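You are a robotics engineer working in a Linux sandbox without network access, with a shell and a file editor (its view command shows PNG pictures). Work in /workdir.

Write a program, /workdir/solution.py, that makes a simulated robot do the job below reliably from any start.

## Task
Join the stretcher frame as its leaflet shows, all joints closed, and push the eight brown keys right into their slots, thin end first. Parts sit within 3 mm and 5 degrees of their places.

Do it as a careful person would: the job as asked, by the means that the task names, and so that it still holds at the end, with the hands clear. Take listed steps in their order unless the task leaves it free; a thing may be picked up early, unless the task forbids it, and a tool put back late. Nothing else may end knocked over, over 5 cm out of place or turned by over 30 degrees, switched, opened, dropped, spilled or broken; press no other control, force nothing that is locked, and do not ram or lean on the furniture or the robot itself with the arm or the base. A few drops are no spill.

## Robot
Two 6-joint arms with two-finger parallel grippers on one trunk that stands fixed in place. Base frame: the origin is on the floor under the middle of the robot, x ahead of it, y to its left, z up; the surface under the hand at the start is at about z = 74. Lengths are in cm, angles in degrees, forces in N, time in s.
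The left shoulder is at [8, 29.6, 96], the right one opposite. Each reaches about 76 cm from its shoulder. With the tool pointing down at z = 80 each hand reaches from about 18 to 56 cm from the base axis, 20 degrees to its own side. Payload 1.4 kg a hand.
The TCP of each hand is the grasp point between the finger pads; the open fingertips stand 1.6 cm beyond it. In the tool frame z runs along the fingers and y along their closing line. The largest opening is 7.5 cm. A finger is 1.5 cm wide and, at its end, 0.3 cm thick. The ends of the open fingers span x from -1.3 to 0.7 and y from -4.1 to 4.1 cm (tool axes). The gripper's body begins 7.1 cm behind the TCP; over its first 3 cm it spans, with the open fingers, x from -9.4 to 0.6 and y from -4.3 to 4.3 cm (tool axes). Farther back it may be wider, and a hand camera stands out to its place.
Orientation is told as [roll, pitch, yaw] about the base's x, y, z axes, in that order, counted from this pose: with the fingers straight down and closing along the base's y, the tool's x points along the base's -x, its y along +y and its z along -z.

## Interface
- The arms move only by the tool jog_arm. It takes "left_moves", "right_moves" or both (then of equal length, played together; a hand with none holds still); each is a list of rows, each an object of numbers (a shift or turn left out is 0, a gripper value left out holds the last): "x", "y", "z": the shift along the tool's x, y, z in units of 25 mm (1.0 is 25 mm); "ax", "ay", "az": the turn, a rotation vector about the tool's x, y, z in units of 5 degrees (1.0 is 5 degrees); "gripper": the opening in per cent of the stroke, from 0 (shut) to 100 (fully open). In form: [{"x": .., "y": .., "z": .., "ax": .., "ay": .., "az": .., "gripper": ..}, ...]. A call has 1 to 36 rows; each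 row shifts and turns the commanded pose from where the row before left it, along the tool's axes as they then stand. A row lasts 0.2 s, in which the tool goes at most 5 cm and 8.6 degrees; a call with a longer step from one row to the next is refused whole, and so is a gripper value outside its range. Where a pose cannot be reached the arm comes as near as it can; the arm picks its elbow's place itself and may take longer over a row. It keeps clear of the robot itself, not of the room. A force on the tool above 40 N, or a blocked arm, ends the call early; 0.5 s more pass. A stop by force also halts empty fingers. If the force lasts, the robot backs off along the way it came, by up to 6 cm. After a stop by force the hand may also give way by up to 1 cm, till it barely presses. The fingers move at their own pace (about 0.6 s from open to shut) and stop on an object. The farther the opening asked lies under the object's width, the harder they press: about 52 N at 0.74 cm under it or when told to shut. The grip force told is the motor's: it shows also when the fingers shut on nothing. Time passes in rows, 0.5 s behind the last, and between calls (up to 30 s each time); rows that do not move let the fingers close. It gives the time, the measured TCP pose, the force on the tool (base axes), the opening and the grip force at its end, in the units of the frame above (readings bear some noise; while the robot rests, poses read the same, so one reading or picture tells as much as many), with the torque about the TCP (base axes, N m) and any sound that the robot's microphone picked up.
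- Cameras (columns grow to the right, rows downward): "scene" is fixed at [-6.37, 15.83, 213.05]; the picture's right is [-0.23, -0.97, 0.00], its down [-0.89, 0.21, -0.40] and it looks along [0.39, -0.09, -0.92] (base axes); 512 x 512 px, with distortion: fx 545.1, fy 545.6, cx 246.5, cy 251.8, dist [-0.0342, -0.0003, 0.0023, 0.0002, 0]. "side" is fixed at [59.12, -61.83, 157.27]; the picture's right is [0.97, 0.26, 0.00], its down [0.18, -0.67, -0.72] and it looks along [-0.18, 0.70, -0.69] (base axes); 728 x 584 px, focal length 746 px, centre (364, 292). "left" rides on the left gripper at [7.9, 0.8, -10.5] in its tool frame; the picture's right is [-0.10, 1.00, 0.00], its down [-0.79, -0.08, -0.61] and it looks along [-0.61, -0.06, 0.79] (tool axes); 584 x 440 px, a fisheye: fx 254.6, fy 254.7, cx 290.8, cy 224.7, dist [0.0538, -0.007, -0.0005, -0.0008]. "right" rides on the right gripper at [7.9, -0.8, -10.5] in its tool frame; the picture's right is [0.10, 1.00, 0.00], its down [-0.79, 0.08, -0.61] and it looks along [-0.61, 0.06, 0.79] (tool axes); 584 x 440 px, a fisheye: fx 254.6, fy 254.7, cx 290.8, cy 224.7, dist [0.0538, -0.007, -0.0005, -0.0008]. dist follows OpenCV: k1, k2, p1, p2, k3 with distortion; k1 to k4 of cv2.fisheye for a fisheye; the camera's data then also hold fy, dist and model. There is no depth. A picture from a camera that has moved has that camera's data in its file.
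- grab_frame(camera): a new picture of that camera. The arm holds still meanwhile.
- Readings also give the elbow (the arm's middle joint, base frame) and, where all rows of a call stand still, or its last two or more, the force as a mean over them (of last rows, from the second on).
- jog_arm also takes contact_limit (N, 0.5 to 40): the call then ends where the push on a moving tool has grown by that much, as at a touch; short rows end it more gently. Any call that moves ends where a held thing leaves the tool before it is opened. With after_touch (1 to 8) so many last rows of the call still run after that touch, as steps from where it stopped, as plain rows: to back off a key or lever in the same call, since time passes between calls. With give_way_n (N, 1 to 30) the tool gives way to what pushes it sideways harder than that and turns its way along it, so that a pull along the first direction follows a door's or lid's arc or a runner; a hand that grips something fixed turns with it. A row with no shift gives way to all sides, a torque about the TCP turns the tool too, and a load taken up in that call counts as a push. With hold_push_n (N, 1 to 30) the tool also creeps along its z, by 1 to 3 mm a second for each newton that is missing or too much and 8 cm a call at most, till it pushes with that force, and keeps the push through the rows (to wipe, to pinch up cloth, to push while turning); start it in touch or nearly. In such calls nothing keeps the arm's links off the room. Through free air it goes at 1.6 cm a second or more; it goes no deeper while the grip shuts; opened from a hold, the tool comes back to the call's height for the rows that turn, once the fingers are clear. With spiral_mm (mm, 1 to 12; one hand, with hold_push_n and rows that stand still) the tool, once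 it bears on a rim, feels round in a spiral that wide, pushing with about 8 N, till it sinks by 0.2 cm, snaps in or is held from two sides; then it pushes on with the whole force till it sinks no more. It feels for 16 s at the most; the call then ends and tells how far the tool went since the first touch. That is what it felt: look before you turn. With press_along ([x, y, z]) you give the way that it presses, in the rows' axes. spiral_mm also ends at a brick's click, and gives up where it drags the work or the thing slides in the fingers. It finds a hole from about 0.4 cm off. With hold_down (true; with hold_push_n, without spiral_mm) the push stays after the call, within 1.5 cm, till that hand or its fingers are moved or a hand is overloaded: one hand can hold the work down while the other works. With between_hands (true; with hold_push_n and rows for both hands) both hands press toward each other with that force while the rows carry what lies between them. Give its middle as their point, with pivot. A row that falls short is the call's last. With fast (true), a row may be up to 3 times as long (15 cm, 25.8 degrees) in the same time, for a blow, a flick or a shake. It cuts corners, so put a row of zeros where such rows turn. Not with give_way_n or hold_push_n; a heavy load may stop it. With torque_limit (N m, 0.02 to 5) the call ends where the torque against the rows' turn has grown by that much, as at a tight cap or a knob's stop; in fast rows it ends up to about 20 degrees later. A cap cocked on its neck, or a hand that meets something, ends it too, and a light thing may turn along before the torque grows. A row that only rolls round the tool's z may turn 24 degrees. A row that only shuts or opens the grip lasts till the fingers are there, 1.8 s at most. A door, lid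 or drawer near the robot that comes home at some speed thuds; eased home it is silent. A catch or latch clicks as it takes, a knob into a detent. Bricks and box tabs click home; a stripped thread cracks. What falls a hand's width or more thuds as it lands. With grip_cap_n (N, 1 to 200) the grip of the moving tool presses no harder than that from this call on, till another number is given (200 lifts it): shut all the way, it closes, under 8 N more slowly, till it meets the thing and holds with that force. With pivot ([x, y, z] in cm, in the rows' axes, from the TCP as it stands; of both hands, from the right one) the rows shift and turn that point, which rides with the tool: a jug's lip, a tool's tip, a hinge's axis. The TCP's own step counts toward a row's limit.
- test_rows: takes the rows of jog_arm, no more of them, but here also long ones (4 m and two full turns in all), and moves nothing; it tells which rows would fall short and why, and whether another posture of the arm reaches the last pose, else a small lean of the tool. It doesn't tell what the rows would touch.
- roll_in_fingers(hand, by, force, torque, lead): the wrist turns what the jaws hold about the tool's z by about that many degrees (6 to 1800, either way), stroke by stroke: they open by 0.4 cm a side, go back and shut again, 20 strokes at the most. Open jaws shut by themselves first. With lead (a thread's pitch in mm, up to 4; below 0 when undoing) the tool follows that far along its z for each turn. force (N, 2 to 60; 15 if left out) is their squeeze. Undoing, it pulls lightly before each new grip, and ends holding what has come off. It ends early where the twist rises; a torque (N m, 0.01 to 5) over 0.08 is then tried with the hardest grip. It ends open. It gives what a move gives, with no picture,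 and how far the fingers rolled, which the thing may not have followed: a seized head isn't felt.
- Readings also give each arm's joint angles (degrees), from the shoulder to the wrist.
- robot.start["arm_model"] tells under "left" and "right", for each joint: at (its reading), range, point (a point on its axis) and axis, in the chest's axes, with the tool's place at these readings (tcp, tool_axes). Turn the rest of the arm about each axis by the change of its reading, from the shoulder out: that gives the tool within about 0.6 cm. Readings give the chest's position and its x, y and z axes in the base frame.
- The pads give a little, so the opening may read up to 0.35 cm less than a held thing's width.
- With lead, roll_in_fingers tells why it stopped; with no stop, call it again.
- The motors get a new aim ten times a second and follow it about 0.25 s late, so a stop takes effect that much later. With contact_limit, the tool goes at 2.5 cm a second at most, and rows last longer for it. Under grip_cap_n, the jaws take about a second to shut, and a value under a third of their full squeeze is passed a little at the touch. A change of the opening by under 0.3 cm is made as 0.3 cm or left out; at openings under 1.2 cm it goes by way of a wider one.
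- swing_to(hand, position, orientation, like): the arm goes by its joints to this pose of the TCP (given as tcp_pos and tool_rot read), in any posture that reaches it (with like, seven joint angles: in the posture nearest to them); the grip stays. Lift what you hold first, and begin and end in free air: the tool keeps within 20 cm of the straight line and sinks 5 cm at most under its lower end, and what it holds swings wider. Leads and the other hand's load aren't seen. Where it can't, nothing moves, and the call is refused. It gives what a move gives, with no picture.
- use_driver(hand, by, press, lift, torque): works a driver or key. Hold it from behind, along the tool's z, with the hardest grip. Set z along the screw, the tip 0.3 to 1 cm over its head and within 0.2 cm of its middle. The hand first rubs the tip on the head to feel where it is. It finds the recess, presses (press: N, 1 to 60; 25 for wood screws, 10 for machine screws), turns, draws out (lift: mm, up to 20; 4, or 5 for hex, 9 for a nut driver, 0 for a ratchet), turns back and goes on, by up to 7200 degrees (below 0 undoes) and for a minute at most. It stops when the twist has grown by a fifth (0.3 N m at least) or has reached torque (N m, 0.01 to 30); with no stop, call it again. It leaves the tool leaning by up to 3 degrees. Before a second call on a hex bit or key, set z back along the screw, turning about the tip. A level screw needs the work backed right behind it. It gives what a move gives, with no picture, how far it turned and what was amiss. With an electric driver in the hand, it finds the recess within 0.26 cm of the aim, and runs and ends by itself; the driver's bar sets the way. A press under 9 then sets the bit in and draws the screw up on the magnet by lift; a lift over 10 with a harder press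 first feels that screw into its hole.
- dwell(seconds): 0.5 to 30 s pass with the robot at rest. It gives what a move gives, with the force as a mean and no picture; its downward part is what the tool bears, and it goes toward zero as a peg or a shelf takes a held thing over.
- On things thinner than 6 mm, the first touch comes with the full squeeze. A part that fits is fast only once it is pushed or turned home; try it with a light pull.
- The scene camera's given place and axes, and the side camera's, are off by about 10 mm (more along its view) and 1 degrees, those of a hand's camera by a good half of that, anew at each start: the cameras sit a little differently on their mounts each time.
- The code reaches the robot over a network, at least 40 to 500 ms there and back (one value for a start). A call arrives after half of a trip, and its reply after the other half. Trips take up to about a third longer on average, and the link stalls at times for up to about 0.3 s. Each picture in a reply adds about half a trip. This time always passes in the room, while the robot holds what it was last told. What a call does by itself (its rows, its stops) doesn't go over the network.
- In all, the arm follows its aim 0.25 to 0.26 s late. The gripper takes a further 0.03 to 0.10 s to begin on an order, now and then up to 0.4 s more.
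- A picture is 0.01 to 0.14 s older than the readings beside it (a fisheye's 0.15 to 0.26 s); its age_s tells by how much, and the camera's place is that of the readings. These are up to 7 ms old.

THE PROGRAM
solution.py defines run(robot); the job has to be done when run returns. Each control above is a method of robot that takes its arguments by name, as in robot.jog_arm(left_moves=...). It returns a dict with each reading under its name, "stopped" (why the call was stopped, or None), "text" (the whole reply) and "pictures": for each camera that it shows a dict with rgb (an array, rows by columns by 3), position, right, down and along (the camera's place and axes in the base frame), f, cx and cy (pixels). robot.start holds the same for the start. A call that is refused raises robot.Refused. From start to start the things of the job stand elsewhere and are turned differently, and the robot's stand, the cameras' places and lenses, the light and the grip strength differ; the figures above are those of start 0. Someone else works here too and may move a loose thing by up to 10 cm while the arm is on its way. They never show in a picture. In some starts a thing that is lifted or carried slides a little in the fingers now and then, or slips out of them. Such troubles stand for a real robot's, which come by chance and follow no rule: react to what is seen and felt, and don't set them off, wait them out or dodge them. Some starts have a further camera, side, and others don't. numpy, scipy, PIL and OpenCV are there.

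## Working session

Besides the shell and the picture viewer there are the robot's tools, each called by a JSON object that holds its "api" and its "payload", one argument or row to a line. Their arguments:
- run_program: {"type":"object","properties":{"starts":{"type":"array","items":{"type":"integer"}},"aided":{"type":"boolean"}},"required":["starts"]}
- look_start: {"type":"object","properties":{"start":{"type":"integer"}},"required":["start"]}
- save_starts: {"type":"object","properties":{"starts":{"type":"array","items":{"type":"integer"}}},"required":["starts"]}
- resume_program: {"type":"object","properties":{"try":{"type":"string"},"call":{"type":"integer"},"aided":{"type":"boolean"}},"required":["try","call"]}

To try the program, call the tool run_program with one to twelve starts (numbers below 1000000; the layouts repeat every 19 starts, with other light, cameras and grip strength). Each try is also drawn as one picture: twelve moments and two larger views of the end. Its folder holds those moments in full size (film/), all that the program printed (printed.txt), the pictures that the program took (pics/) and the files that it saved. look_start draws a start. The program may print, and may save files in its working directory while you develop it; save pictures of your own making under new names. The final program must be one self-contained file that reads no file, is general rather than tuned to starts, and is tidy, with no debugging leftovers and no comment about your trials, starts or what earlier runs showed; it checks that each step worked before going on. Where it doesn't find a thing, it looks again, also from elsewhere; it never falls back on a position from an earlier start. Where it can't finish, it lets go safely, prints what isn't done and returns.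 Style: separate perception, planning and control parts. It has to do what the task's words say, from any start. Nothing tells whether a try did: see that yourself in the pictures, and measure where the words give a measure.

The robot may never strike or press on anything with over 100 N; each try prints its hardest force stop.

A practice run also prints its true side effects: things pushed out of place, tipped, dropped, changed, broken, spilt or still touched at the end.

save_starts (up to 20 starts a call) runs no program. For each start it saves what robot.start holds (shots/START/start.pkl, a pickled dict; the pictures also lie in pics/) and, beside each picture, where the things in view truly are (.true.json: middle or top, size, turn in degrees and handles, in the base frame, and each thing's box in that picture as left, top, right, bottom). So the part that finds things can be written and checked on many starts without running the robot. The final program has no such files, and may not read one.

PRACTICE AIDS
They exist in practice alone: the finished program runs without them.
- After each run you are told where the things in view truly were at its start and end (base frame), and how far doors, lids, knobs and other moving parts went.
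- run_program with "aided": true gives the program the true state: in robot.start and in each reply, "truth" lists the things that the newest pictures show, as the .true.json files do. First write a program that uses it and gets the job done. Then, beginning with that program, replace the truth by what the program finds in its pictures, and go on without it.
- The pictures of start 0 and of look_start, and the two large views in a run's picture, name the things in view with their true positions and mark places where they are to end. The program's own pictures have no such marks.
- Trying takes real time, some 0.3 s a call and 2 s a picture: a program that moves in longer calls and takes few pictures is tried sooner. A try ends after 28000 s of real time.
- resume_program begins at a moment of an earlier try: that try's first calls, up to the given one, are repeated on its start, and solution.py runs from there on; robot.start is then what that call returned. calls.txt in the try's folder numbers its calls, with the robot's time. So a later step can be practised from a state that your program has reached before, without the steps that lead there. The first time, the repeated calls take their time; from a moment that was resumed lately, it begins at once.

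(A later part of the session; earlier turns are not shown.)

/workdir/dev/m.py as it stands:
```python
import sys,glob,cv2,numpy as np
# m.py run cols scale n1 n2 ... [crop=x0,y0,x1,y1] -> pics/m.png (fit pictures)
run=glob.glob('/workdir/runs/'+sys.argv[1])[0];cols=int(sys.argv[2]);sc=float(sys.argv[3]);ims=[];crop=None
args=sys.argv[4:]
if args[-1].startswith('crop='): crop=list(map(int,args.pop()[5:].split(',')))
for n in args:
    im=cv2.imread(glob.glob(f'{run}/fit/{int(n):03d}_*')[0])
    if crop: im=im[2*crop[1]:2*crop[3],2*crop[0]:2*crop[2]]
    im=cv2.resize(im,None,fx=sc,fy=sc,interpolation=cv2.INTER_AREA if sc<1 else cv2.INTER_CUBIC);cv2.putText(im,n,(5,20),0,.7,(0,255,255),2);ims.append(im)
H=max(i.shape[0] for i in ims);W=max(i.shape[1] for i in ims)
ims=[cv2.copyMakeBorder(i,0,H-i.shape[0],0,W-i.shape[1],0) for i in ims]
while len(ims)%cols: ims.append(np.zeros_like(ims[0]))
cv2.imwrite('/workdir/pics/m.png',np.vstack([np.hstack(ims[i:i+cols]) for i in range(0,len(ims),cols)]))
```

```bash
cd /workdir && cat src/45_eyes.py
```

```text
# ======================================================================================
# Perception: the bench's free area, and keeping every part in sight
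# ======================================================================================

CELL = 0.25
MAP_X, MAP_Y = np.arange(5, 100, CELL), np.arange(-70, 80, CELL)
SURE_HEIGHT, TALLEST = 79.5, 93.0       # an unknown thing is taken to reach the first, and may reach the second
KEY_HEIGHTS = KEY_THICK / 2 + np.array([TABLE_Z + RACK_TOP, TABLE_Z, BAR_TOP, TABLE_Z + RACK_PLATE])


def cells_of(points):
    """Index of the map's cells under points."""
    return tuple(np.clip(((points[..., k] - axis[0]) / CELL + 0.5).astype(np.int32), 0, len(axis) - 1)
                 for k, axis in enumerate((MAP_X, MAP_Y)))


class Terrain:
    """Where the bench is bare, and how high the things that aren't the job's may reach, from a scene picture."""

    def __init__(self, view, things):
        bare = self.bare_pixels(view, things)
        self.top = np.full((len(MAP_X), len(MAP_Y)), TALLEST, np.float32)
        for z in (90, 87, 84, 82, SURE_HEIGHT, TABLE_Z):
            self.top[overhead(view, bare, MAP_X, MAP_Y, z) > 0.5] = z
        green = overhead(view, view.colours.bench, MAP_X, MAP_Y, TABLE_Z) > 0.5
        green = cv2.morphologyEx(green.astype(np.uint8), cv2.MORPH_OPEN, disc(2))
        columns = green.sum(0) * CELL > 15
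        ys, starts = MAP_Y[columns], MAP_X[green.argmax(0)[columns]]
        lines = lattice(np.arange(10, 45, 0.2), np.linspace(-0.06, 0.06, 25))
        votes = np.exp(-((lines[:, :1] + lines[:, 1:] * ys - starts) / 0.3) ** 2).sum(1)
        front, slope = lines[votes.argmax()]
        inward = MAP_X[:, None] - front - slope * MAP_Y
        self.bench = (self.top == TABLE_Z) & (inward > 0) & (MAP_Y > ys.min()) & (MAP_Y < ys.max())
        self.top[inward < 1.5] = TABLE_Z

    @staticmethod
    def bare_pixels(view, things):
        """The pixels that show the bench or a known part. A shiny thing's wall mirrors the bench, but dimly."""
        bench, light = view.colours.bench, view.rgb[..., 1]
        known = cv2.dilate(silhouette(view, things), disc(3)) > 0
        bare = cv2.morphologyEx(((bench > 0.5) | known).astype(np.uint8), cv2.MORPH_CLOSE, disc(3))
        dim = light * cv2.GaussianBlur(bench, (0, 0), 15) < 0.85 * cv2.GaussianBlur(bench * light, (0, 0), 15)
        bare[dim & ~known & (cv2.erode(bare, disc(7)) == 0)] = 0
        bare = cv2.morphologyEx(bare, cv2.MORPH_CLOSE, disc(2))
        return cv2.morphologyEx(bare, cv2.MORPH_OPEN, disc(3)) * view.usable


class Eyes:
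    """Takes pictures, keeps the world up to date with them and finds parts that are not where they were."""

    def __init__(self, robot):
        self.robot, self.world = robot, World(robot.start)
        self.terrain = None

    def look(self, camera):
        world = self.world
        view = world.view_of(camera, self.robot.grab_frame(camera=camera)["pictures"][camera])
        misfits = world.observe(view, world.things)
        if self.regroup(view, view.seen + misfits):
            view.seen = []
            misfits = world.observe(view, world.things)
        found = [thing for thing in misfits if self.follow(view, thing)]
        found += self.find_lost(view)
        if found:
            world.observe(view, found, wary=False)
        self.tell_apart(view)
        view.misfits = [thing for thing in misfits if thing not in view.seen]
        return view

    def survey(self):
        """Looks at the whole bench from the fixed camera."""
        view = self.look("scene")
        if self.terrain is None or not any(thing.lost for thing in self.world.all):
            self.terrain = Terrain(view, self.world.things)

    def regroup(self, view, shown):
        """Where the joined bars fit badly, tries whether they have been pushed as a whole; tells whether they have."""
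        world = self.world
        bars = [bar for bar in world.joined if bar.shape is not KEY and not (bar.holder or bar.lost)]
        if not view.hand or not any(bar.shown > 40 and bar.share < 0.72 for bar in bars if bar in shown):
            return False
        scenery = [Body(body.shape, body.pose, body.rides, traced=False) for body in view.bodies if body not in world.joined]

        def fitted(motion):
            bodies = [Body(bar.shape, motion @ bar.pose) for bar in bars]
            fit(view, bodies + scenery, bodies, spread_of(*(0.3, 0.3, 0.002, 0.02, 0.02, 1.5) * len(bars)))
            return sum(body.matched for body in bodies) / max(sum(body.shown for body in bodies), 1)

        group = [Body(bar.shape, bar.pose) for bar in bars]
        middle = np.mean([bar.pose[:3, 3] for bar in bars], 0)
        motion = align(view, group + scenery, group, np.array((2.5, 2.5, 0, 0, 0, 4)), middle)
        if fitted(motion) < fitted(np.eye(4)) + 0.1:
            return False
        for bar in bars:
            bar.pose = motion @ bar.pose
            world.loosen([bar], (0.3, 0.3, 0, 0, 0, 1.5))
        world.loosen(bars, (0.5, 0.5, 0, 0, 0, 2))
        return True

    def follow(self, view, thing):
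        """Tries for a thing that doesn't fit its place whether it lies close by; it is lost if it is plainly gone."""
        if thing.holder:
            return self.follow_load(view, thing)
        if thing.shown < 15 or not (view.hand or absent(view, thing)):
            return False
        shapes = [thing.shape.kind, ROLLED[thing.shape.kind]] if thing.tumbled else [thing.shape]
        body = best_fit(view, shapes, thing.pose, [body for body in view.bodies if body is not thing])
        if view.hand and body.share > 0.7 and body.matched >= 15:
            self.world.unsettle(thing)
            if not thing.host:
                thing.shape, thing.pose = body.shape, body.pose
            return True
        loose_bar = thing.shape.kind in ROLLED and thing not in self.world.joined
        unlike = view.hand and loose_bar and thing.shown >= 40 and body.share < 0.5
        if unlike or (thing.shape is not RACK and not thing.driven and absent(view, thing)):
            self.world.lose(thing)
            self.world.update(view)
        return False

    def follow_load(self, view, thing):
        """Finds a part that has slid or tipped in the fingers."""
        tool, others = thing.holder.tool, [body for body in view.bodies if body is not thing]
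        tip = 15 if thing.shape is KEY else 5
        slips = lattice([0], [0], (0, 0.5) if thing.shape is KEY else (0, 0.7, 1.4, 2.1), [0], (0, tip, -tip), [0])
        bodies = [snapped(view, thing.shape, tool @ nudged(pose(), slip) @ thing.grip, others,
                          (0.8, 0.03, 0.4, 0.3, tip / 2, 0.3)) for slip in slips]
        body = max(bodies, key=lambda body: body.merit + 0.2 * (body is bodies[0]))
        if body.share > 0.7:
            thing.grip = inverse(tool) @ body.pose
            self.world.carry()
        self.world.unsettle(thing)
        return True

    def find_lost(self, view):
        """Searches a picture for the lost things: near their last place, or all over the bench."""
        found = []
        for group in ([self.world.rack], self.world.longs, self.world.pieces, self.world.keys):
            lost = [thing for thing in group if thing.lost]
            if not lost:
                continue
            if group is self.world.keys and not self.world.rack.lost and all(key.pose is None for key in lost):
                centre, radius = self.world.rack.pose[:3, 3], 12
            elif view.hand:
                centre, radius = apply(view.pose, (0, 0, view.pose[2, 3] - TABLE_Z)), 22
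            else:
                centre, radius = np.array([52.0, 8.0]), 50
            for body in sorted(self.sightings(view, lost, centre, radius), key=lambda b: -b.merit):
                if lost and self.may_lie(body.shape, body.pose):
                    thing = min(lost, key=lambda t: 0 if t.pose is None else norm(t.pose[:2, 3] - body.pose[:2, 3]))
                    self.adopt(view, thing, body)
                    found.append(thing)
                    lost.remove(thing)
        return found

    def sightings(self, view, lost, centre, radius):
        """Yields the bodies like the lost things that a picture shows beside those that are accounted for."""
        shape = lost[0].shape.kind
        shapes = [SHORT, BRACE] if shape in (SHORT, BRACE) else [shape]
        shapes += [ROLLED[thing.shape.kind] for thing in lost if thing.tumbled]
        for thing in lost:
            if view.hand and thing in self.world.joined and shape is not KEY:
                body = snapped(view, thing.shape, thing.pose, view.bodies)
                if body.share > 0.7 and body.matched >= 40:
                    yield body
        for height in KEY_HEIGHTS if shape is KEY else [rest_height(shape)]:
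            for rough in itertools.islice(search(view, shapes[0], height, view.bodies, centre, radius), 14):
                if not self.may_lie(shape, rough):
                    continue
                body = max((best_fit(view, shapes, rough @ flat(0, 0, 0, end), view.bodies)
                            for end in ((0, 180) if shape is KEY else (0,))), key=lambda body: body.merit)
                if body.merit > (0.5 if view.hand else 0.25 if shape is RACK else 0.4) and body.matched >= 8:
                    yield body

    def stray(self, view, centre):
        """The rough pose of the unknown brown patch nearest to a point: a key that leans or stands on its edge."""
        step, height = 0.1, TABLE_Z + 0.9
        xs, ys = centre[:2, None] + np.arange(-11, 11, step)
        cells = lattice(xs, ys, [height])
        known = silhouette(view, [Body(RAILS, body.pose) if body.shape is RACK else body for body in view.bodies])
        brown = view.colours.key * (cv2.dilate(known, disc(2)) == 0) * view.usable
        brown = (overhead(view, brown, xs, ys, height) > 0.5) & self.terrain.bench[cells_of(cells)].reshape(len(xs), -1)
        count, labels = cv2.connectedComponents(cv2.morphologyEx(brown.astype(np.uint8), cv2.MORPH_OPEN, disc(1)))
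        options = []
        for patch in (cells[labels.ravel() == k] for k in range(1, count)):
            axis = np.linalg.eigh(np.cov(patch[:, :2].T))[1][:, 1]
            if len(patch) * step ** 2 > 1.0 and np.ptp(patch[:, :2] @ axis) < 3 * KEY_HALF:
                options.append(flat(*patch.mean(0), np.degrees(np.arctan2(axis[1], axis[0]))))
        return min(options, key=lambda where: norm(where[:3, 3] - centre), default=None)

    def may_lie(self, shape, where):
        """Whether there is room for a thing at this pose and, for a key, something for it to lie on."""
        spine = apply(where, lattice(np.linspace(-0.7, 0.7, 9) * shape.half[0], [0], [0]))
        support = TABLE_Z
        for other in self.world.things:
            local = np.abs(apply(inverse(other.pose), spine))
            over = (local[:, :2] < other.shape.core[:2]).all(1) & (other.holder is None)
            if over.any() and (shape is not KEY or other.shape is KEY):
                return False
            if over[4]:
                on_rail = abs(local[4, 1] - RAIL_AT) < RAIL_WIDTH / 2
                support = TABLE_Z + (RACK_TOP if on_rail else RACK_PLATE) if other.shape is RACK else BAR_TOP
        if shape is not KEY:
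            return True
        ring = cells_of(apply(where, lattice((-2.5, 0, 2.5), (-2, 2), [0])))
        if support == TABLE_Z and (self.terrain is None or self.terrain.bench[ring].mean() < 0.8):
            return False
        return abs(where[2, 3] - KEY_THICK / 2 - support) < 0.1

    def adopt(self, view, thing, body):
        """Takes a body that was found in a picture for a lost thing."""
        where = body.pose
        if thing.pose is not None and thing.shape is not KEY and where[:3, 0] @ thing.pose[:3, 0] < 0:
            where = where @ flat(0, 0, 0, 180)
        rough = 3.0 if thing.pose is None else 1.5
        fallen = thing.shape is KEY and thing.pose is not None and where[2, 3] > TABLE_Z + KEY_THICK
        askew = (0.3, 4, 4) if fallen else (0.003, 0.02, 0.02)
        if thing.pose is None:
            thing.shape = body.shape
        elif thing.tumbled:
            thing.shape = thing.shape.kind if body.shape is body.shape.kind else ROLLED[thing.shape.kind]
            where = level(where, rest_height(thing.shape))
        self.world.put(thing, where, (rough, rough, *askew, 6))
        thing.facing = min(thing.facing, 1.0)
        self.world.update(view)

    def tell_apart(self, view):
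        """Gathers evidence on which bar is stamped, which piece is the brace and where the holes face."""
        world = self.world
        seen = [thing for thing in view.seen if not (thing.holder or thing.lost or thing.tumbled)]
        for bar in set(seen) & set(world.longs):
            bar.stamp = max(bar.stamp, stamp_cue(view, bar))
        if not self.brace_known() and all(piece.shape is piece.shape.kind for piece in world.pieces):
            for piece in set(seen) & set(world.pieces):
                others = [body for body in view.bodies if body is not piece]
                brace, short = (snapped(view, shape, piece.pose, others) for shape in (BRACE, SHORT))
                piece.narrow += (brace.merit - short.merit) * min(short.shown / 100, 1)
            for piece in world.pieces:
                shape = BRACE if piece is max(world.pieces, key=lambda p: p.narrow) else SHORT
                if shape is not piece.shape and not piece.lost:
                    world.loosen([piece], (0.3, 0.3, 0, 0, 0, 1))
                piece.shape = shape
        for bar in seen:
            if view.hand and bar.shape in (LONG, SHORT):
                bar.facing = min(bar.facing + hole_cue(view, bar), 8.0)
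                if bar.facing < 0 and not any(key.host is bar for key in world.keys):
                    bar.pose, bar.facing = bar.pose @ flat(0, 0, 0, 180), -bar.facing

    def brace_known(self):
        second, first = sorted(piece.narrow for piece in self.world.pieces)[1:]
        return first - second > 0.8

    def stamp_known(self):
        other, stamped = sorted(bar.stamp for bar in self.world.longs)
        return stamped > 0.025 and stamped > 2 * other
```

```bash
cd /workdir && python3 dev/m.py 046* 3 0.55 58 68 90 93 120 153
```

```text
(no output)
```

View /workdir/pics/m.png

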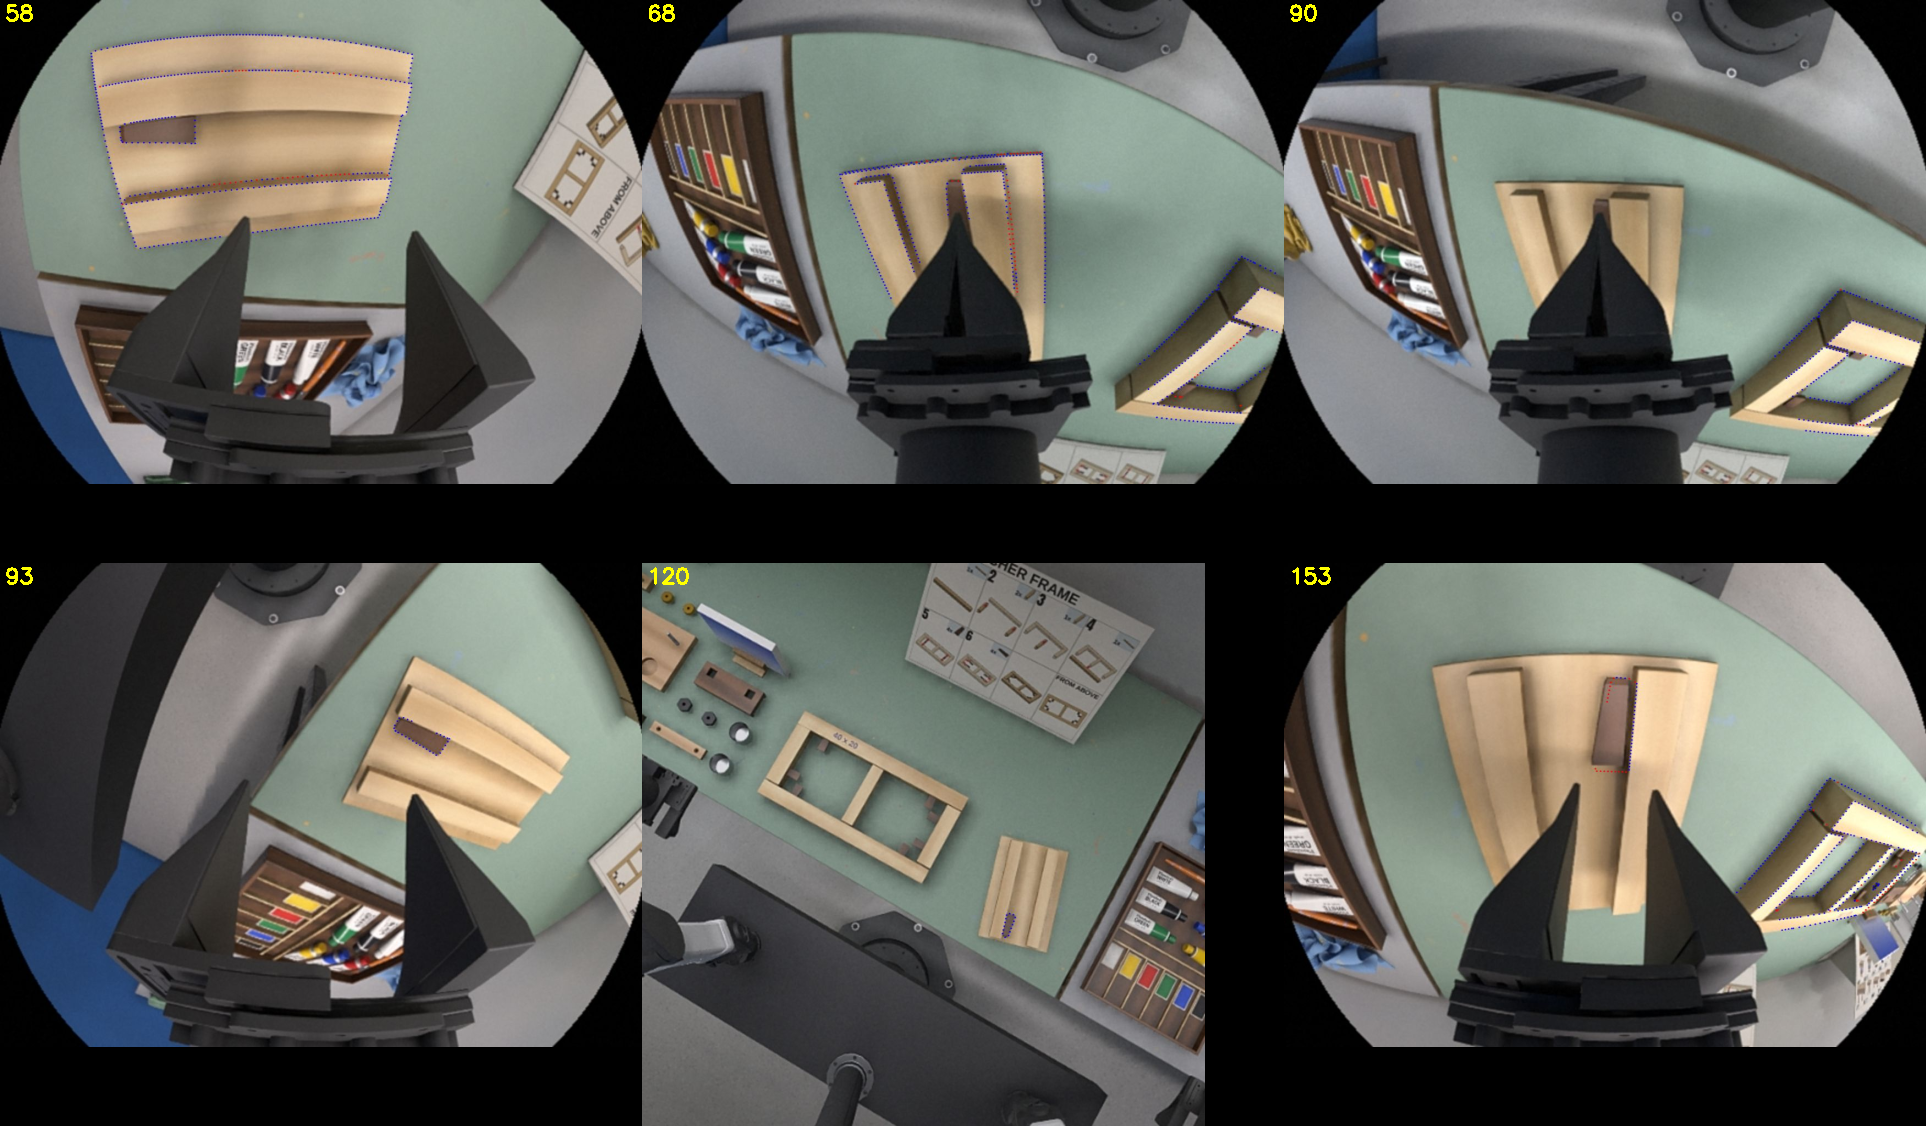

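```bash
cd /workdir && cat src/60_plan.py | sed -n 1,286p
```

```text
# ======================================================================================
# Planning: where to build, how to get each part there, and where to look from
# ======================================================================================

REGRASP = 3.0       # the cost of laying a part down and taking it again

Grasp = namedtuple("Grasp", "name hold cost blockers")
Pull = namedtuple("Pull", "name hold length result cost blockers")


class Route:
    """The cheapest way to get a part to one of some goals, by way of free spots; without goals, to any free spot.

    A goal is a list of poses that the part passes in one hold; it is carried to the first of them.
    """

    def __init__(self, planner, thing, goals=(), clear=()):
        self.hands, self.thing, self.goals = planner.world.hands, thing, np.array(goals)
        self.space = space = planner.space(thing)
        upright, self.holds = holds_for(thing.shape)
        self.spots, price = planner.spots(thing.shape, space, clear)
        places = np.array([space.free_holds(hand, self.spots, upright) for hand in self.hands.values()])
        self.goal_space = planner.space(*planner.world.keys) if thing.shape is KEY else space
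        final = np.full((len(HANDS), len(upright.costs)), np.inf)
        if len(goals):
            final = np.min([[self.goal_space.free_holds(hand, self.goals, upright, least).max(1).min(0)
                             for hand in self.hands.values()] for least in (LEAST_MARGIN, DARING)], 0)
        self.to_go = np.full(len(price), np.inf) if len(goals) else price
        for _ in range(3):
            by_spot = (places + self.to_go[:, None]).min(1, initial=np.inf)
            if len(goals):
                onward = np.minimum(final, by_spot)
                self.to_go = (places + onward[:, None]).min((0, 2)) + REGRASP + price
        repeats = len(self.holds.costs) // len(upright.costs)
        may_finish = (self.holds.skews == 0) | (thing.shape is not KEY)
        self.onward = np.minimum(np.where(may_finish, np.tile(final, repeats), np.inf), np.tile(by_spot, repeats))
        self.to_go = self.to_go + 0.02 * np.linalg.norm(self.spots[:, :2, 3] - thing.pose[:2, 3], axis=1)

    def grasp(self, most_skew):
        """The best hold to begin with, or None if the part can't be taken where it lies."""
        options = []
        for (name, hand), onward in zip(self.hands.items(), self.onward):
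            cost, touched = self.space.rate_holds(hand, self.thing.pose, self.holds)
            cost = np.where(np.abs(self.holds.skews) > most_skew, np.inf, cost + onward)
            best = cost.argmin()
            options.append(Grasp(name, self.holds[best], cost[best], self.space.named(touched[best])))
        best = min(options, key=lambda option: option.cost)
        return best if np.isfinite(best.cost) else None

    def destination(self, name, may_finish):
        """With the part in hand: where to take it, the path, and whether that is a goal."""
        hand, to_tool = self.hands[name], inverse(self.thing.grip)
        options = []
        for least in (0.0, DARING) if may_finish and len(self.goals) else ():
            cost, touched = self.goal_space.rate(hand, self.goals @ to_tool, hand.opening + 1.3, least)
            cost = np.where(touched, np.inf, cost).max(1)
            options += [(cost[k], self.goals[k, 0], True) for k in np.argsort(cost)[:6]]
        cost, touched = self.space.rate(hand, shifted(self.spots @ to_tool, 0.4 * UP), hand.opening + 1.3, 1.0)
        cost = np.where(touched, np.inf, cost) + self.to_go
        options += [(cost[k], self.spots[k], False) for k in np.argsort(cost)[:12]]
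        for cost, where, is_goal in sorted(options, key=lambda option: option[0]):
            path = self.space.carry(hand, self.thing, where) if np.isfinite(cost) else None
            if path:
                return where, path, is_goal
        raise Setback("no way to carry the part on")


class Planner:
    """Chooses the frame's site, holds, pulls and viewpoints from what is believed."""

    def __init__(self, eyes):
        self.eyes, self.world = eyes, eyes.world
        self.site = None        # the stamped bar's pose in the finished frame
        self.wait = LEAST_WAIT  # how far from it the other long bar waits
        self.viewed = []        # where the hands' cameras have looked from
        self.shunned = []       # the hands and poses at which something went wrong

    def space(self, *without):
        things = [thing for thing in self.world.things if thing not in without]
        fixed = [thing for thing in things if thing in self.world.joined or thing.shape is RACK]
        return Space(self.eyes.terrain, [thing for thing in things if thing not in fixed], fixed, self.shunned[-12:])

    def choose_site(self):
        """Finds the place on the bare bench at which the hands do all the joining and keying most easily."""
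        space = Space(self.eyes.terrain, fixed=[self.world.rack])
        sites = flat(*lattice(np.arange(42, 64, 0.75), np.arange(-34, 35, 2), [BAR_Z], 90 + np.arange(-12, 13, 4)).T)
        around = lattice(np.linspace(-22.5, 22.5, 31), np.linspace(-4, LEAST_WAIT + 1.5, 18), [0])
        cells = cells_of(apply(sites, around))
        sites = sites[(space.bench[cells] & (space.hard[cells] <= TABLE_Z)).all(1)]
        if not len(sites):
            raise Setback("no room on the bench for the frame")
        longs = [Body(LONG, home) for home in (pose(), CLOSING_HOME)]
        shorts = [Body(SHORT, home) for home in SHORT_HOMES]
        tasks = [(bar.pose, holds_for(bar.shape)[0]) for bar in longs + shorts + [Body(LONG, flat(0, LEAST_WAIT, 0, 180))]]
        for slot in slots_of(longs, shorts):
            tasks += [(slot.key_at(KEY_ENTRY + 0.6), holds_for(KEY)[0]), (slot.key_at(KEY_HOME), squeezes_for(slot.corner))]
        cost = np.zeros(len(sites))
        for where, holds in tasks:
            each = [space.rate_holds(hand, sites @ where, holds)[0].min(1) for hand in self.world.hands.values()]
            cost += np.minimum(np.min(each, 0), 50)
        cost += 0.05 * np.abs(np.degrees(np.arctan2(sites[:, 1, 0], sites[:, 0, 0])) - 90)
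        self.site, self.wait = sites[cost.argmin()], LEAST_WAIT
        while self.wait < LEAST_WAIT + 2:
            beyond = self.waiting_place() @ pose((0, -0.5, 0))
            cells = cells_of(apply(beyond @ pose((0, -0.5, 0)), footprint(LONG)))
            reached = min(space.rate_holds(hand, beyond, holds_for(LONG)[0])[0].min() for hand in self.world.hands.values())
            if not (space.bench[cells] & (space.hard[cells] <= TABLE_Z)).all() or reached > 3:
                break
            self.wait += 0.25
        return cost.min()

    def lanes(self):
        """The strips in which the three short pieces are laid down and slid home."""
        return [Zone(self.site @ flat(at, FRAME_DEPTH / 2 + STAGING_GAP, 0, 90), np.array([9.3, 3.9]))
                for at in (CORNER_AT, 0, -CORNER_AT)]

    def waiting_place(self):
        return self.site @ flat(0, self.wait, 0, 180)

    def spots(self, shape, space, clear):
        """Free level poses for a part outside the zones to keep clear, and a price for each."""
        rows = lattice(CORNER_AT / 6 * np.arange(-22, 23), self.wait / 8 * np.arange(-4, 11),
                       [rest_height(shape) - BAR_Z], np.arange(0, 360, 30))
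        spots = level(self.site, BAR_Z) @ flat(*rows.T)
        points = apply(spots, footprint(shape))
        cells = cells_of(points)
        room = space.room()[cells].min(1)
        wider = [Zone(zone.pose, zone.half + 0.25) for zone in clear]
        free = space.bench[cells].all(1) & (room > (1.8 if shape is KEY else 0.2)) & ~within(points, wider)
        price = 0.4 * np.maximum(3 - room, 0)
        if shape is not KEY:
            later = self.lanes() + zones_at(LONG, self.site, 0.55) + zones_at(LONG, self.waiting_place(), 0.55)
            price += 2.0 * sum(within(points, [zone]) for zone in later)
        return spots[free], price[free]

    def lying_in(self, zones, *without):
        """The loose parts that reach into these zones."""
        return [thing for thing in self.space(*without).things if within(apply(thing.pose, footprint(thing.shape)), zones)]

    def hold_for(self, poses, holds, *without):
        """The best hold that serves at all of these poses of a part; if it must be, close to the arm's limits."""
        space, options = self.space(*without), []
        for (name, hand), least in itertools.product(self.world.hands.items(), (LEAST_MARGIN, DARING)):
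            cost, touched = space.rate_holds(hand, np.array(poses), holds, least)
            best = cost.max(0).argmin()
            bits = np.bitwise_or.reduce(touched[:, best])
            options.append(Grasp(name, holds[best], cost[:, best].max(), space.named(bits)))
        best = min(options, key=lambda option: option.cost)
        if not np.isfinite(best.cost):
            raise Setback("no hand reaches the part")
        return best

    def drift(self, frame):
        """How far the frame has been pushed beyond its site, to the stamped bar's side."""
        return (self.site - frame.stamped.pose)[:3, 3] @ self.site[:3, 1]

    def press_for(self, frame):
        """The long bar by which to press the frame shut, the hold, and how far to push on toward the site."""
        drift, options = self.drift(frame), []
        for bar, side, price in ((frame.closing, -1, 0.0), (frame.stamped, 1, 1.0 - 4 * drift)):
            farther = np.clip(side * drift - 1.0, 0, 4)
            with contextlib.suppress(Setback):
                grasp = self.hold_for([bar.pose, bar.pose @ pose((0, 0.8 + farther, 0))], holds_for(LONG)[0], bar)
                options.append((grasp.cost + price, bar, grasp, farther))
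        if not options:
            raise Setback("no hand reaches the frame")
        return min(options, key=lambda option: option[0])[1:]

    def tipping_for(self, bar, side):
        """The poses through which a bar that lies on its side is best tipped upright, and the zones to clear for it."""
        loose = self.space(bar).things
        space = self.space(bar, *loose)
        spots, _ = self.spots(bar.shape, space, ())
        swept = lattice(np.linspace(-1, 1, 21) * bar.shape.half[0], side * np.array([1.5, 3.5, 5.5]), [0])
        cells = cells_of(apply(spots, swept))
        spots = spots[(space.bench[cells] & (space.room()[cells] > 0.5)).all(1)]
        zones = [Zone(pose((0, side * 1.5, 0)), bar.shape.half[:2] + (0.8, 3.5)), Zone(pose((0, side * 6, 0)), (11, 8.5))]
        cost = 0.05 * np.linalg.norm(spots[:, :2, 3] - bar.pose[:2, 3], axis=1)
        for thing in loose:
            cost += 2 * REGRASP * within(apply(np.linalg.inv(spots) @ thing.pose, footprint(thing.shape)), zones)
        last = tipped(bar.shape, side, TIPPING)
        way = shifted([pose(), tipped(bar.shape, side, TIPPING / 2), last, last @ pose(6 * UP)], np.outer((0, 0.5, 0.5, 0.5), UP))
        chosen, holds = np.argsort(cost)[:900], holds_for(bar.shape)[0]
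        cost = cost[chosen] + np.min([(space.free_holds(hand, spots[chosen, None] @ way, holds).max(1)
                                       + np.minimum(space.free_holds(hand, bar.pose, holds), 5 * REGRASP)).min(1)
                                      for hand in self.world.hands.values()], 0)
        if not np.isfinite(cost.min(initial=np.inf)):
            raise Setback("no room to tip a bar upright")
        spot = spots[chosen[cost.argmin()]]
        return spot @ way, [Zone(spot @ zone.pose, np.array(zone.half)) for zone in zones]

    def drag_for(self, key):
        """Where to drag a key that can't be taken as it lies, and the touch for that."""
        space = self.space(key)
        steps = lattice(np.arange(-4, 5), np.arange(-4, 5), [0])
        ways = shifted(np.tile(key.pose, (4, len(steps), 1, 1)), np.linspace(0.25, 1, 4)[:, None, None] * steps)
        room = space.room()[cells_of(apply(ways, footprint(KEY)))]
        cost = np.min([space.free_holds(hand, ways[-1], holds_for(KEY)[1]).min(1) for hand in self.world.hands.values()], 0)
        cost += 0.5 * np.linalg.norm(steps, axis=1) + 20 * (room == 0).mean((0, 2)) - np.minimum(room[-1].min(1), 3)
        if not np.isfinite(cost.min()):
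            raise Setback("a key can't be taken where it lies")
        return self.hold_for([key.pose, ways[-1, cost.argmin()]], key_touches(), key), steps[cost.argmin()]

    def rake_for(self, stray):
        """A hold and a way for the fingertips that lead across a stray key toward free space."""
        room, options = self.space().room(), []
        for angle, height in itertools.product(range(0, 360, 30), (0.7, RACK_TOP)):
            across = (stray @ flat(0, 0, 0, angle))[:3, 0]
            along = abs(across @ stray[:3, 0])
            offsets = np.linspace(-1.4 - 2 * along, 1.5, 4)
            way = shifted(np.tile(level(stray, TABLE_Z + height), (4, 1, 1)), np.outer(offsets, across))
            with contextlib.suppress(Setback):
                grasp = self.hold_for(way, key_touches())
                beyond = min(room[cells_of(stray[:3, 3] + 4 * across)], 3)
                options.append((grasp.cost + 4 * along + 8 * height - beyond, grasp, way))
        if not options:
            raise Setback("a key can't be reached where it lies")
        return min(options, key=lambda option: option[0])[1:]

    def pull_for(self, bar, most_skew):
        """The best way to draw a bar that lies too far off toward an arm."""
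        space, hooks, holds = self.space(bar), hooks_for(bar.shape), holds_for(bar.shape)[1]
        allowed = np.abs(holds.skews) <= most_skew
        places, sides = np.round(hooks.tools[:, :3, :] @ (0.1, 0, 0.6, 1), 1)[:, 0], np.sign(hooks.skews)
        options = []
        for name, hand in self.world.hands.items():
            side = np.sign((bar.pose[:3, 3] - hand.kinematics.base) @ bar.pose[:3, 1])
            cost, touched = space.rate_holds(hand, bar.pose @ pose((0, 0.3 * side, 0)), hooks)
            for at, length in itertools.product(np.unique(places), (2.5, 4.5, 7.0)):
                best = np.where((places == at) & (sides == side), cost, np.inf).argmin()
                poses = [bar.pose @ drawn(bar.shape, at, -side * part) for part in np.linspace(0.5, length + 0.7, 5)]
                if not np.isfinite(cost[best]) or places[best] != at or abs(yaw_of(inverse(bar.pose) @ poses[-1])) > 30:
                    continue
                cells = cells_of(apply(np.array(poses), footprint(bar.shape)))
                if not space.bench[cells].all() or (space.hard[cells] > TABLE_Z).any():
                    continue
                result = bar.pose @ drawn(bar.shape, at, -side * length)
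                after = min(min(space.rate_holds(other, result, holds)[0][allowed].min(),
                                14 - 0.3 * min(other.margins(result @ holds.tools[allowed]).max(), 0))
                            for other in self.world.hands.values())
                bits = touched[best] | np.bitwise_or.reduce(space.labels[cells], None)
                options.append(Pull(name, hooks[best], length, result,
                                    cost[best] + after + BLOCKED * (bits != 0), space.named(bits)))
        if not options:
            raise Setback("a part lies out of reach")
        return min(options, key=lambda option: option.cost)

    def viewpoint(self, points, normal, names=HANDS, height=86.0):
        """The hand and pose from which to see these points of a face best, other than those used lately."""
        space, options = self.space(), []
        for name in names:
            hand = self.world.hands[name]
            tools = shifted(view_poses(), (*hand.kinematics.base[:2], height))
            cameras = tools @ hand.mount
            rays = points - cameras[:, None, :3, 3]
            pixels = hand.lens.pixels(rays @ cameras[:, :3, :3])
            fingers = Body(gripper_shape(7.5, 0.6), inverse(hand.mount), rides=True)
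            clear = cv2.erode((hand.lens.usable & ~silhouette(hand.lens, [fingers]).astype(bool)).astype(np.uint8), disc(12))
            facing = np.maximum(-unit(rays) @ normal, 0)
            worth = (sample(clear, pixels) * facing ** 1.5 * 25 / np.maximum(np.linalg.norm(rays, axis=-1), 20)).mean(1)
            cost = space.rate(hand, tools, 7.5, 6.0)[0] + 50 * (space.rise(hand_at(tools, 7.5), 2.5) > 0)
            for used in self.viewed[-5:]:
                cost += 8 * np.exp(-np.linalg.norm(cameras[:, :3, 3] - used, axis=1) / 6)
            score = worth - 0.03 * cost
            options.append((score.max(), name, tools[score.argmax()]))
        _, name, tool = max(options, key=lambda option: option[0])
        self.viewed.append((tool @ self.world.hands[name].mount)[:3, 3])
        return name, tool


def drawn(shape, at, length):
    """How a bar moves, in its own frame, when it is drawn sideways at this place: off its middle, it swings."""
    if at == 0:
        return pose((0, length, 0))
    arm = np.sign(at) * np.hypot(at, 0.95 * shape.half[0])
    return flat(at - arm, 0, 0, np.degrees(length / arm)) @ pose((arm - at, 0, 0))


@functools.cache
def view_poses():
    """Poses to look from, about an arm's base and at height 0."""
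    rows = lattice(np.arange(24, 65, 6), np.arange(-70, 71, 10), (-90, -45, 0, 45, 90), (0, 20, 40))
    return np.array([flat(0, 0, 0, swing) @ pose((radius, 0, 0), rot((0, -lean, 0)) @ rot((0, 0, yaw)) @ TOOL_DOWN)
                     for radius, swing, yaw, lean in rows])
```

```bash
cd /workdir && cat src/80_job.py
```

```text
# ======================================================================================
# The job
# ======================================================================================

MOST_STEPS = 160
SURE_FACING = 1.5
SEARCH_AREAS = lattice((38, 58), (-25, -5, 15, 35, 50), [TABLE_Z])


class Job:
    """Does, step by step, the first thing on the leaflet that is not yet seen to be done."""

    def __init__(self, robot):
        self.eyes = Eyes(robot)
        self.world, self.planner = self.eyes.world, Planner(self.eyes)
        self.skills = Skills(robot, self.planner)
        self.tries = Counter()
        self.tip_sides = {}         # to which side each bar that has rolled over is to be tipped
        self.frame = None           # known once the stamped bar lies at the site
        self.checked = False        # nothing was touched since the last look over the whole frame
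        self.keying = False         # the frame was seen to be closed, so the keys are next

    def may_try(self, limit, *what):
        self.tries[what] += 1
        return self.tries[what] <= limit

    def run(self):
        try:
            for _ in range(MOST_STEPS):
                try:
                    self.skills.recover(self.frame)
                    steps = (self.find_parts, self.get_acquainted, self.right_bars, self.join, self.key_up, self.close_up)
                    if not any(step() for step in steps):
                        break
                except Setback as setback:
                    self.note(setback)
        except GiveUp as reason:
            print("Stopped:", reason)
        self.finish()

    def note(self, setback):
        self.planner.shunned += self.skills.aimed
        if not self.may_try(40, "setback"):
            raise GiveUp(setback)

    def find_parts(self):
        for thing in self.world.all:
            if thing.lost and self.may_try(24, "find", thing):
                self.look_for(thing, self.tries["find", thing])
                for other in self.world.things:
                    del self.tries["find", other]
                return True
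            if thing.lost and thing.shape is not KEY:
                raise GiveUp("a part can't be found")
        return False

    def look_for(self, thing, turn):
        """Looks for a lost part: by turns where it last was, from the fixed camera, and all over the bench."""
        thing.tumbled |= turn > 2 and thing.shape.kind in ROLLED and self.planner.site is not None
        if turn % 4 == 2 or self.eyes.terrain is None:
            return self.skills.survey()
        last = thing.pose if thing.pose is not None else self.world.rack.pose
        if turn in (1, 3, 5, 9, 13) and last is not None:
            centre = level(last, TABLE_Z)[:3, 3]
        else:
            self.tries["area"] += 1
            centre = SEARCH_AREAS[7 * self.tries["area"] % len(SEARCH_AREAS)]
        view = self.skills.view(centre + lattice((-8, 0, 8), (-8, 0, 8), [0]), height=88.0)
        if thing.lost and thing.shape is KEY and thing.pose is not None and turn > 1:
            self.topple(thing, self.eyes.stray(view, centre))

    def topple(self, key, stray):
        """Makes a key that leans or stands on its edge lie flat, so that it can be found and taken."""
        if stray is not None and self.may_try(6, "topple", key):
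            key.pose, self.checked = stray, False
            self.tries["find", key] = 2
            self.skills.rake(self.frame, *self.planner.rake_for(stray))

    def get_acquainted(self):
        """Looks closely at the parts with both hands, which also shows the arms' errors; then chooses the site."""
        world, eyes = self.world, self.eyes
        if self.planner.site is not None:
            return False
        for name, things in (("right", world.keys), ("left", world.longs + world.pieces)):
            if self.may_try(3, "first looks", name):
                points = np.array([thing.pose[:3, 3] for thing in things if not thing.lost] or [world.rack.pose[:3, 3]])
                self.skills.view(points, names=[name], height=92.0 - 2 * self.tries["first looks", name])
                return True
        for thing in world.longs + world.pieces:
            known = eyes.stamp_known() if thing.shape is LONG else eyes.brace_known()
            if not known and self.may_try(2, "kind", thing):
                self.skills.view(apply(thing.pose, footprint(thing.shape) * (1, 1, -1)))
                return True
            if self.see_holes(thing, "first"):
                return True
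        self.skills.survey()
        self.planner.choose_site()
        return True

    def see_holes(self, bar, occasion):
        """Looks at the face in which a bar's holes are believed to be, unless they were seen."""
        if bar.shape is BRACE or bar.facing >= SURE_FACING or not self.may_try(3, "holes", bar, occasion):
            return False
        holes = bar.shape.holes[np.abs(bar.shape.holes[:, 0]) < CORNER_AT - 1]
        self.skills.view(apply(bar.pose, holes), bar.pose[:3, 1], height=84.0)
        return True

    def right_bars(self):
        """Tips a bar that has rolled onto its side back, to the side from which it came."""
        for bar in self.world.longs + self.world.pieces:
            if bar.shape is bar.shape.kind:
                self.tip_sides.pop(bar, None)
            elif not self.may_try(16, "tip", bar):
                raise GiveUp("a bar lies on its side")
            elif bar not in self.tip_sides:
                view = self.skills.view(apply(bar.pose, footprint(bar.shape) * (0.7, 1, -1)))
                self.tip_sides[bar] = 1 if holes_on_top(view, bar) else -1
                return True
            else:
                side = self.tip_sides[bar]
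                way, zones = self.planner.tipping_for(bar, side)
                for blocker in self.planner.lying_in(zones, bar):
                    return self.bring(blocker, clear=zones)
                return self.bring(bar, [way], finish=functools.partial(self.skills.tip_over, side=side))
        return False

    def join(self):
        """The stamped bar, the short bars, the brace and the other long bar, in this order."""
        world, planner, frame = self.world, self.planner, Frame(self.world)
        stamped, closing = frame.stamped, frame.closing
        frame.keep_solid()
        if self.keying and self.frame and not (self.checked or frame.entered(closing)):
            return self.look_over()
        off = difference(stamped.pose, planner.site)
        begun = any(map(frame.entered, frame.pieces)) and self.frame
        placed = begun or (norm(off[:2]) < (2.0 if self.frame else 0.4) and abs(off[5]) < (6 if self.frame else 1.5))
        self.frame, world.joined = (frame, frame.bars()) if placed else (None, [])
        world.joined += [key for key in frame.keys if key.host]
        if not begun and closing in planner.lying_in(planner.lanes() + zones_at(LONG, planner.site)):
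            return self.bring(closing, [[planner.waiting_place()]])
        if not placed:
            return self.bring(stamped, [[planner.site]])
        if not frame.entered(closing):
            if self.see_holes(stamped, "laid"):
                return True
            for piece in frame.pieces:
                if not frame.lined_up(piece, STAGING_GAP + 1.0):
                    return self.bring(piece, [[frame.place_of(piece, STAGING_GAP)]])
                if not frame.entered(piece):
                    return self.see_holes(piece, "laid") or self.see_joint(piece) or self.slide(piece)
            if not self.checked:
                return self.look_over()
            piece = frame.astray()
            if piece and self.may_try(3, "straighten", piece, self.tries["slide", closing]):
                return self.slide(piece)
            if not frame.lined_up(closing, planner.wait - FRAME_DEPTH + 4):
                gaps = (planner.wait - FRAME_DEPTH, STAGING_GAP + 0.5)
                return self.bring(closing, [[frame.place_of(closing, gap)] for gap in gaps])
            return self.see_holes(closing, "laid") or self.slide(closing)
        if not self.keying:
            self.keying = not self.close_up()
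            return True
        adrift = abs(planner.drift(frame)) > 3 and not all(map(frame.keyed, frame.slots)) and planner.press_for(frame)[2] > 0
        return (frame.openness() > 0.8 or adrift) and self.may_try(16, "press again") and self.press()

    def see_joint(self, piece):
        """After a slide that has failed, takes a fresh look at the joint."""
        failures, stamped = self.tries["slide", piece], self.frame.stamped
        if not failures or not self.may_try(1, "joint", piece, failures):
            return False
        self.world.unsettle(stamped)
        self.world.unsettle(piece)
        around = lattice(self.frame.homes[piece][0, 3] + np.array([-2, 2]), (-1.6, 1.6, 5), [1])
        self.skills.view(apply(stamped.pose, around))
        return True

    def look_over(self):
        """Looks over the frame, one end after the other."""
        self.skills.jolt(self.frame)
        for key in self.world.keys:
            if key.host:
                self.world.loosen([key], (0.08, 0.04, 0, 0, 0, 1.5), key.pose)
        for side in (1, -1):
            self.skills.view(apply(self.frame.stamped.pose, lattice(side * np.array([13.2, 18.4]), (1.6, 15.2), [1])))
        self.checked = True
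        return True

    def close_up(self):
        """Presses the frame shut if a joint is seen to be open."""
        if not self.checked:
            return self.look_over()
        allowed = 0.15 + 0.02 * self.tries["press", self.keying]
        return self.frame.openness() > allowed and self.may_try(5, "press", self.keying) and self.press()

    def press(self):
        self.checked = False
        bar, grasp, farther = self.planner.press_for(self.frame)
        if grasp.blockers:
            return self.bring(grasp.blockers[0], clear=zones_at(LONG, bar.pose, 1.0))
        self.skills.press(self.frame, bar, grasp, farther)
        return True

    def slide(self, bar):
        frame = self.frame
        if not self.may_try(20, "slide", bar):
            raise GiveUp("a joint does not close")
        self.checked = False
        way = np.array([frame.place_of(bar, gap) for gap in np.linspace(0, frame.misfit(bar).gap, 4)])
        ends = [Zone(where, bar.shape.core[:2] + 0.2) for where in way]
        grasp = self.planner.hold_for([bar.pose, way[0]], holds_for(bar.shape)[0], bar)
        blockers = grasp.blockers + self.planner.lying_in(ends, bar, *frame.pieces, frame.closing)
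        if blockers:
            return self.bring(blockers[0], clear=zones_at(bar.shape, way[0]) + zones_at(bar.shape, bar.pose, 1.0))
        self.skills.slide(frame, bar, grasp)
        return True

    def key_up(self):
        """The keys of the long bars, then those of the short bars."""
        frame, planner = self.frame, self.planner
        for number, slot in enumerate(frame.slots):
            key = frame.key_in(slot)
            spare = [key for key in frame.keys if not key.lost and not key.host]
            done = frame.keyed(slot) and (slot.seats(key) or not self.may_try(2, "reseat", number))
            if done or not (key or spare) or not self.may_try(16, "slot", number):
                continue
            self.checked = False
            if key and slot.tip_of(key)[0] > KEY_HELD:
                grasp = planner.hold_for([slot.key_at(KEY_HOME)], squeezes_for(slot.corner), slot.bar, *frame.keys)
                if not self.skills.squeeze(frame, slot, key, grasp):
                    self.doubt_key(slot, key)
            elif key:
                grasp = planner.hold_for([key.pose, slot.key_at(KEY_ENTRY, True)], holds_for(KEY)[0], *frame.keys)
                self.skills.enter(self.skills.take(key, grasp.name, grasp.hold), frame, slot)
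            else:
                key = min(spare, key=lambda k: norm(k.pose[:2, 3] - slot.key_at(0)[:2, 3]) + 20 * k.pose[2, 3]
                          + 30 * self.tries["take", k])
                self.bring(key, [[slot.key_at(KEY_READY, True), slot.key_at(KEY_ENTRY, True)]],
                           finish=lambda arm, _: self.skills.enter(arm, frame, slot))
            return True
        return False

    def doubt_key(self, slot, key):
        """The jaws have missed a key that was left in its slot: it is looked for there once, then elsewhere."""
        if self.may_try(1, "missed", key, slot.bar, slot.at):
            self.skills.view(key.pose[None, :3, 3], unit(UP + slot.bar.pose[:3, 1]))
        else:
            self.world.lose(key)

    def free_key(self, key):
        """A key can't be taken as it lies: by turns it is looked at again, dragged and swept."""
        self.tries["take", key] += 1
        turn = self.tries["take", key] % 3
        if turn == 1 and key in self.skills.view(key.pose[None, :3, 3]).misfits:
            self.world.lose(key)
        elif turn == 2:
            self.skills.drag(key, *self.planner.drag_for(key))
        elif turn == 0:
            self.world.lose(key)
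            self.topple(key, level(key.pose, TABLE_Z))
        return True

    def bring(self, thing, goals=(), clear=(), finish=None):
        """One step toward getting a part to a goal or, without goals, out of the zones to keep clear.

        At the goal it is laid down, unless finish tells what to do there.
        """
        planner, skills = self.planner, self.skills
        if len(clear) > 12:
            raise GiveUp("the parts block each other")
        if len(goals) and not finish:
            zones = zones_at(thing.shape, goals[0][0])
            for blocker in planner.lying_in(zones, thing):
                return self.bring(blocker, clear=zones)
        route = Route(planner, thing, goals, clear)
        if not np.isfinite(route.onward).any():
            raise Setback("no hand reaches the place for a part")
        most_skew = max(23 - 7 * self.tries["take", thing], 8)
        plan = route.grasp(most_skew)
        if not plan and thing.shape is KEY:
            return self.free_key(thing)
        plan = plan or planner.pull_for(thing, most_skew)
        if plan.blockers:
            around = [Zone(thing.pose, thing.shape.half[:2] + (2, 5))]
            return self.bring(plan.blockers[0], clear=[*clear, *around])
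        if isinstance(plan, Pull):
            skills.pull(thing, plan)
            return True
        self.tries["take", thing] += 1
        arm = skills.take(thing, plan.name, plan.hold)
        skills.lift(arm)
        del self.tries["take", thing]
        where, path, is_goal = route.destination(plan.name, thing.shape is not KEY or not plan.hold.skew)
        skills.carry(arm, path)
        (finish if is_goal and finish else skills.lay)(arm, where)
        return True

    def finish(self):
        """Leaves the hands empty and clear, and tells what is not done."""
        for _ in range(3):
            try:
                self.skills.recover(self.frame)
                self.skills.park(*HANDS)
                break
            except Setback:
                continue
        frame = self.frame
        if not frame or not all(map(frame.entered, frame.homes)):
            print("Not done: the frame is not joined, and the keys are not in.")
            return
        missing = sum(not frame.keyed(slot) for slot in frame.slots)
        if frame.openness() > 0.3:
            print("Not done: a joint is not closed.")
        if missing:
            print(f"Not done: {missing} of the keys are not right in.")


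def run(robot):
    Job(robot).run()
```

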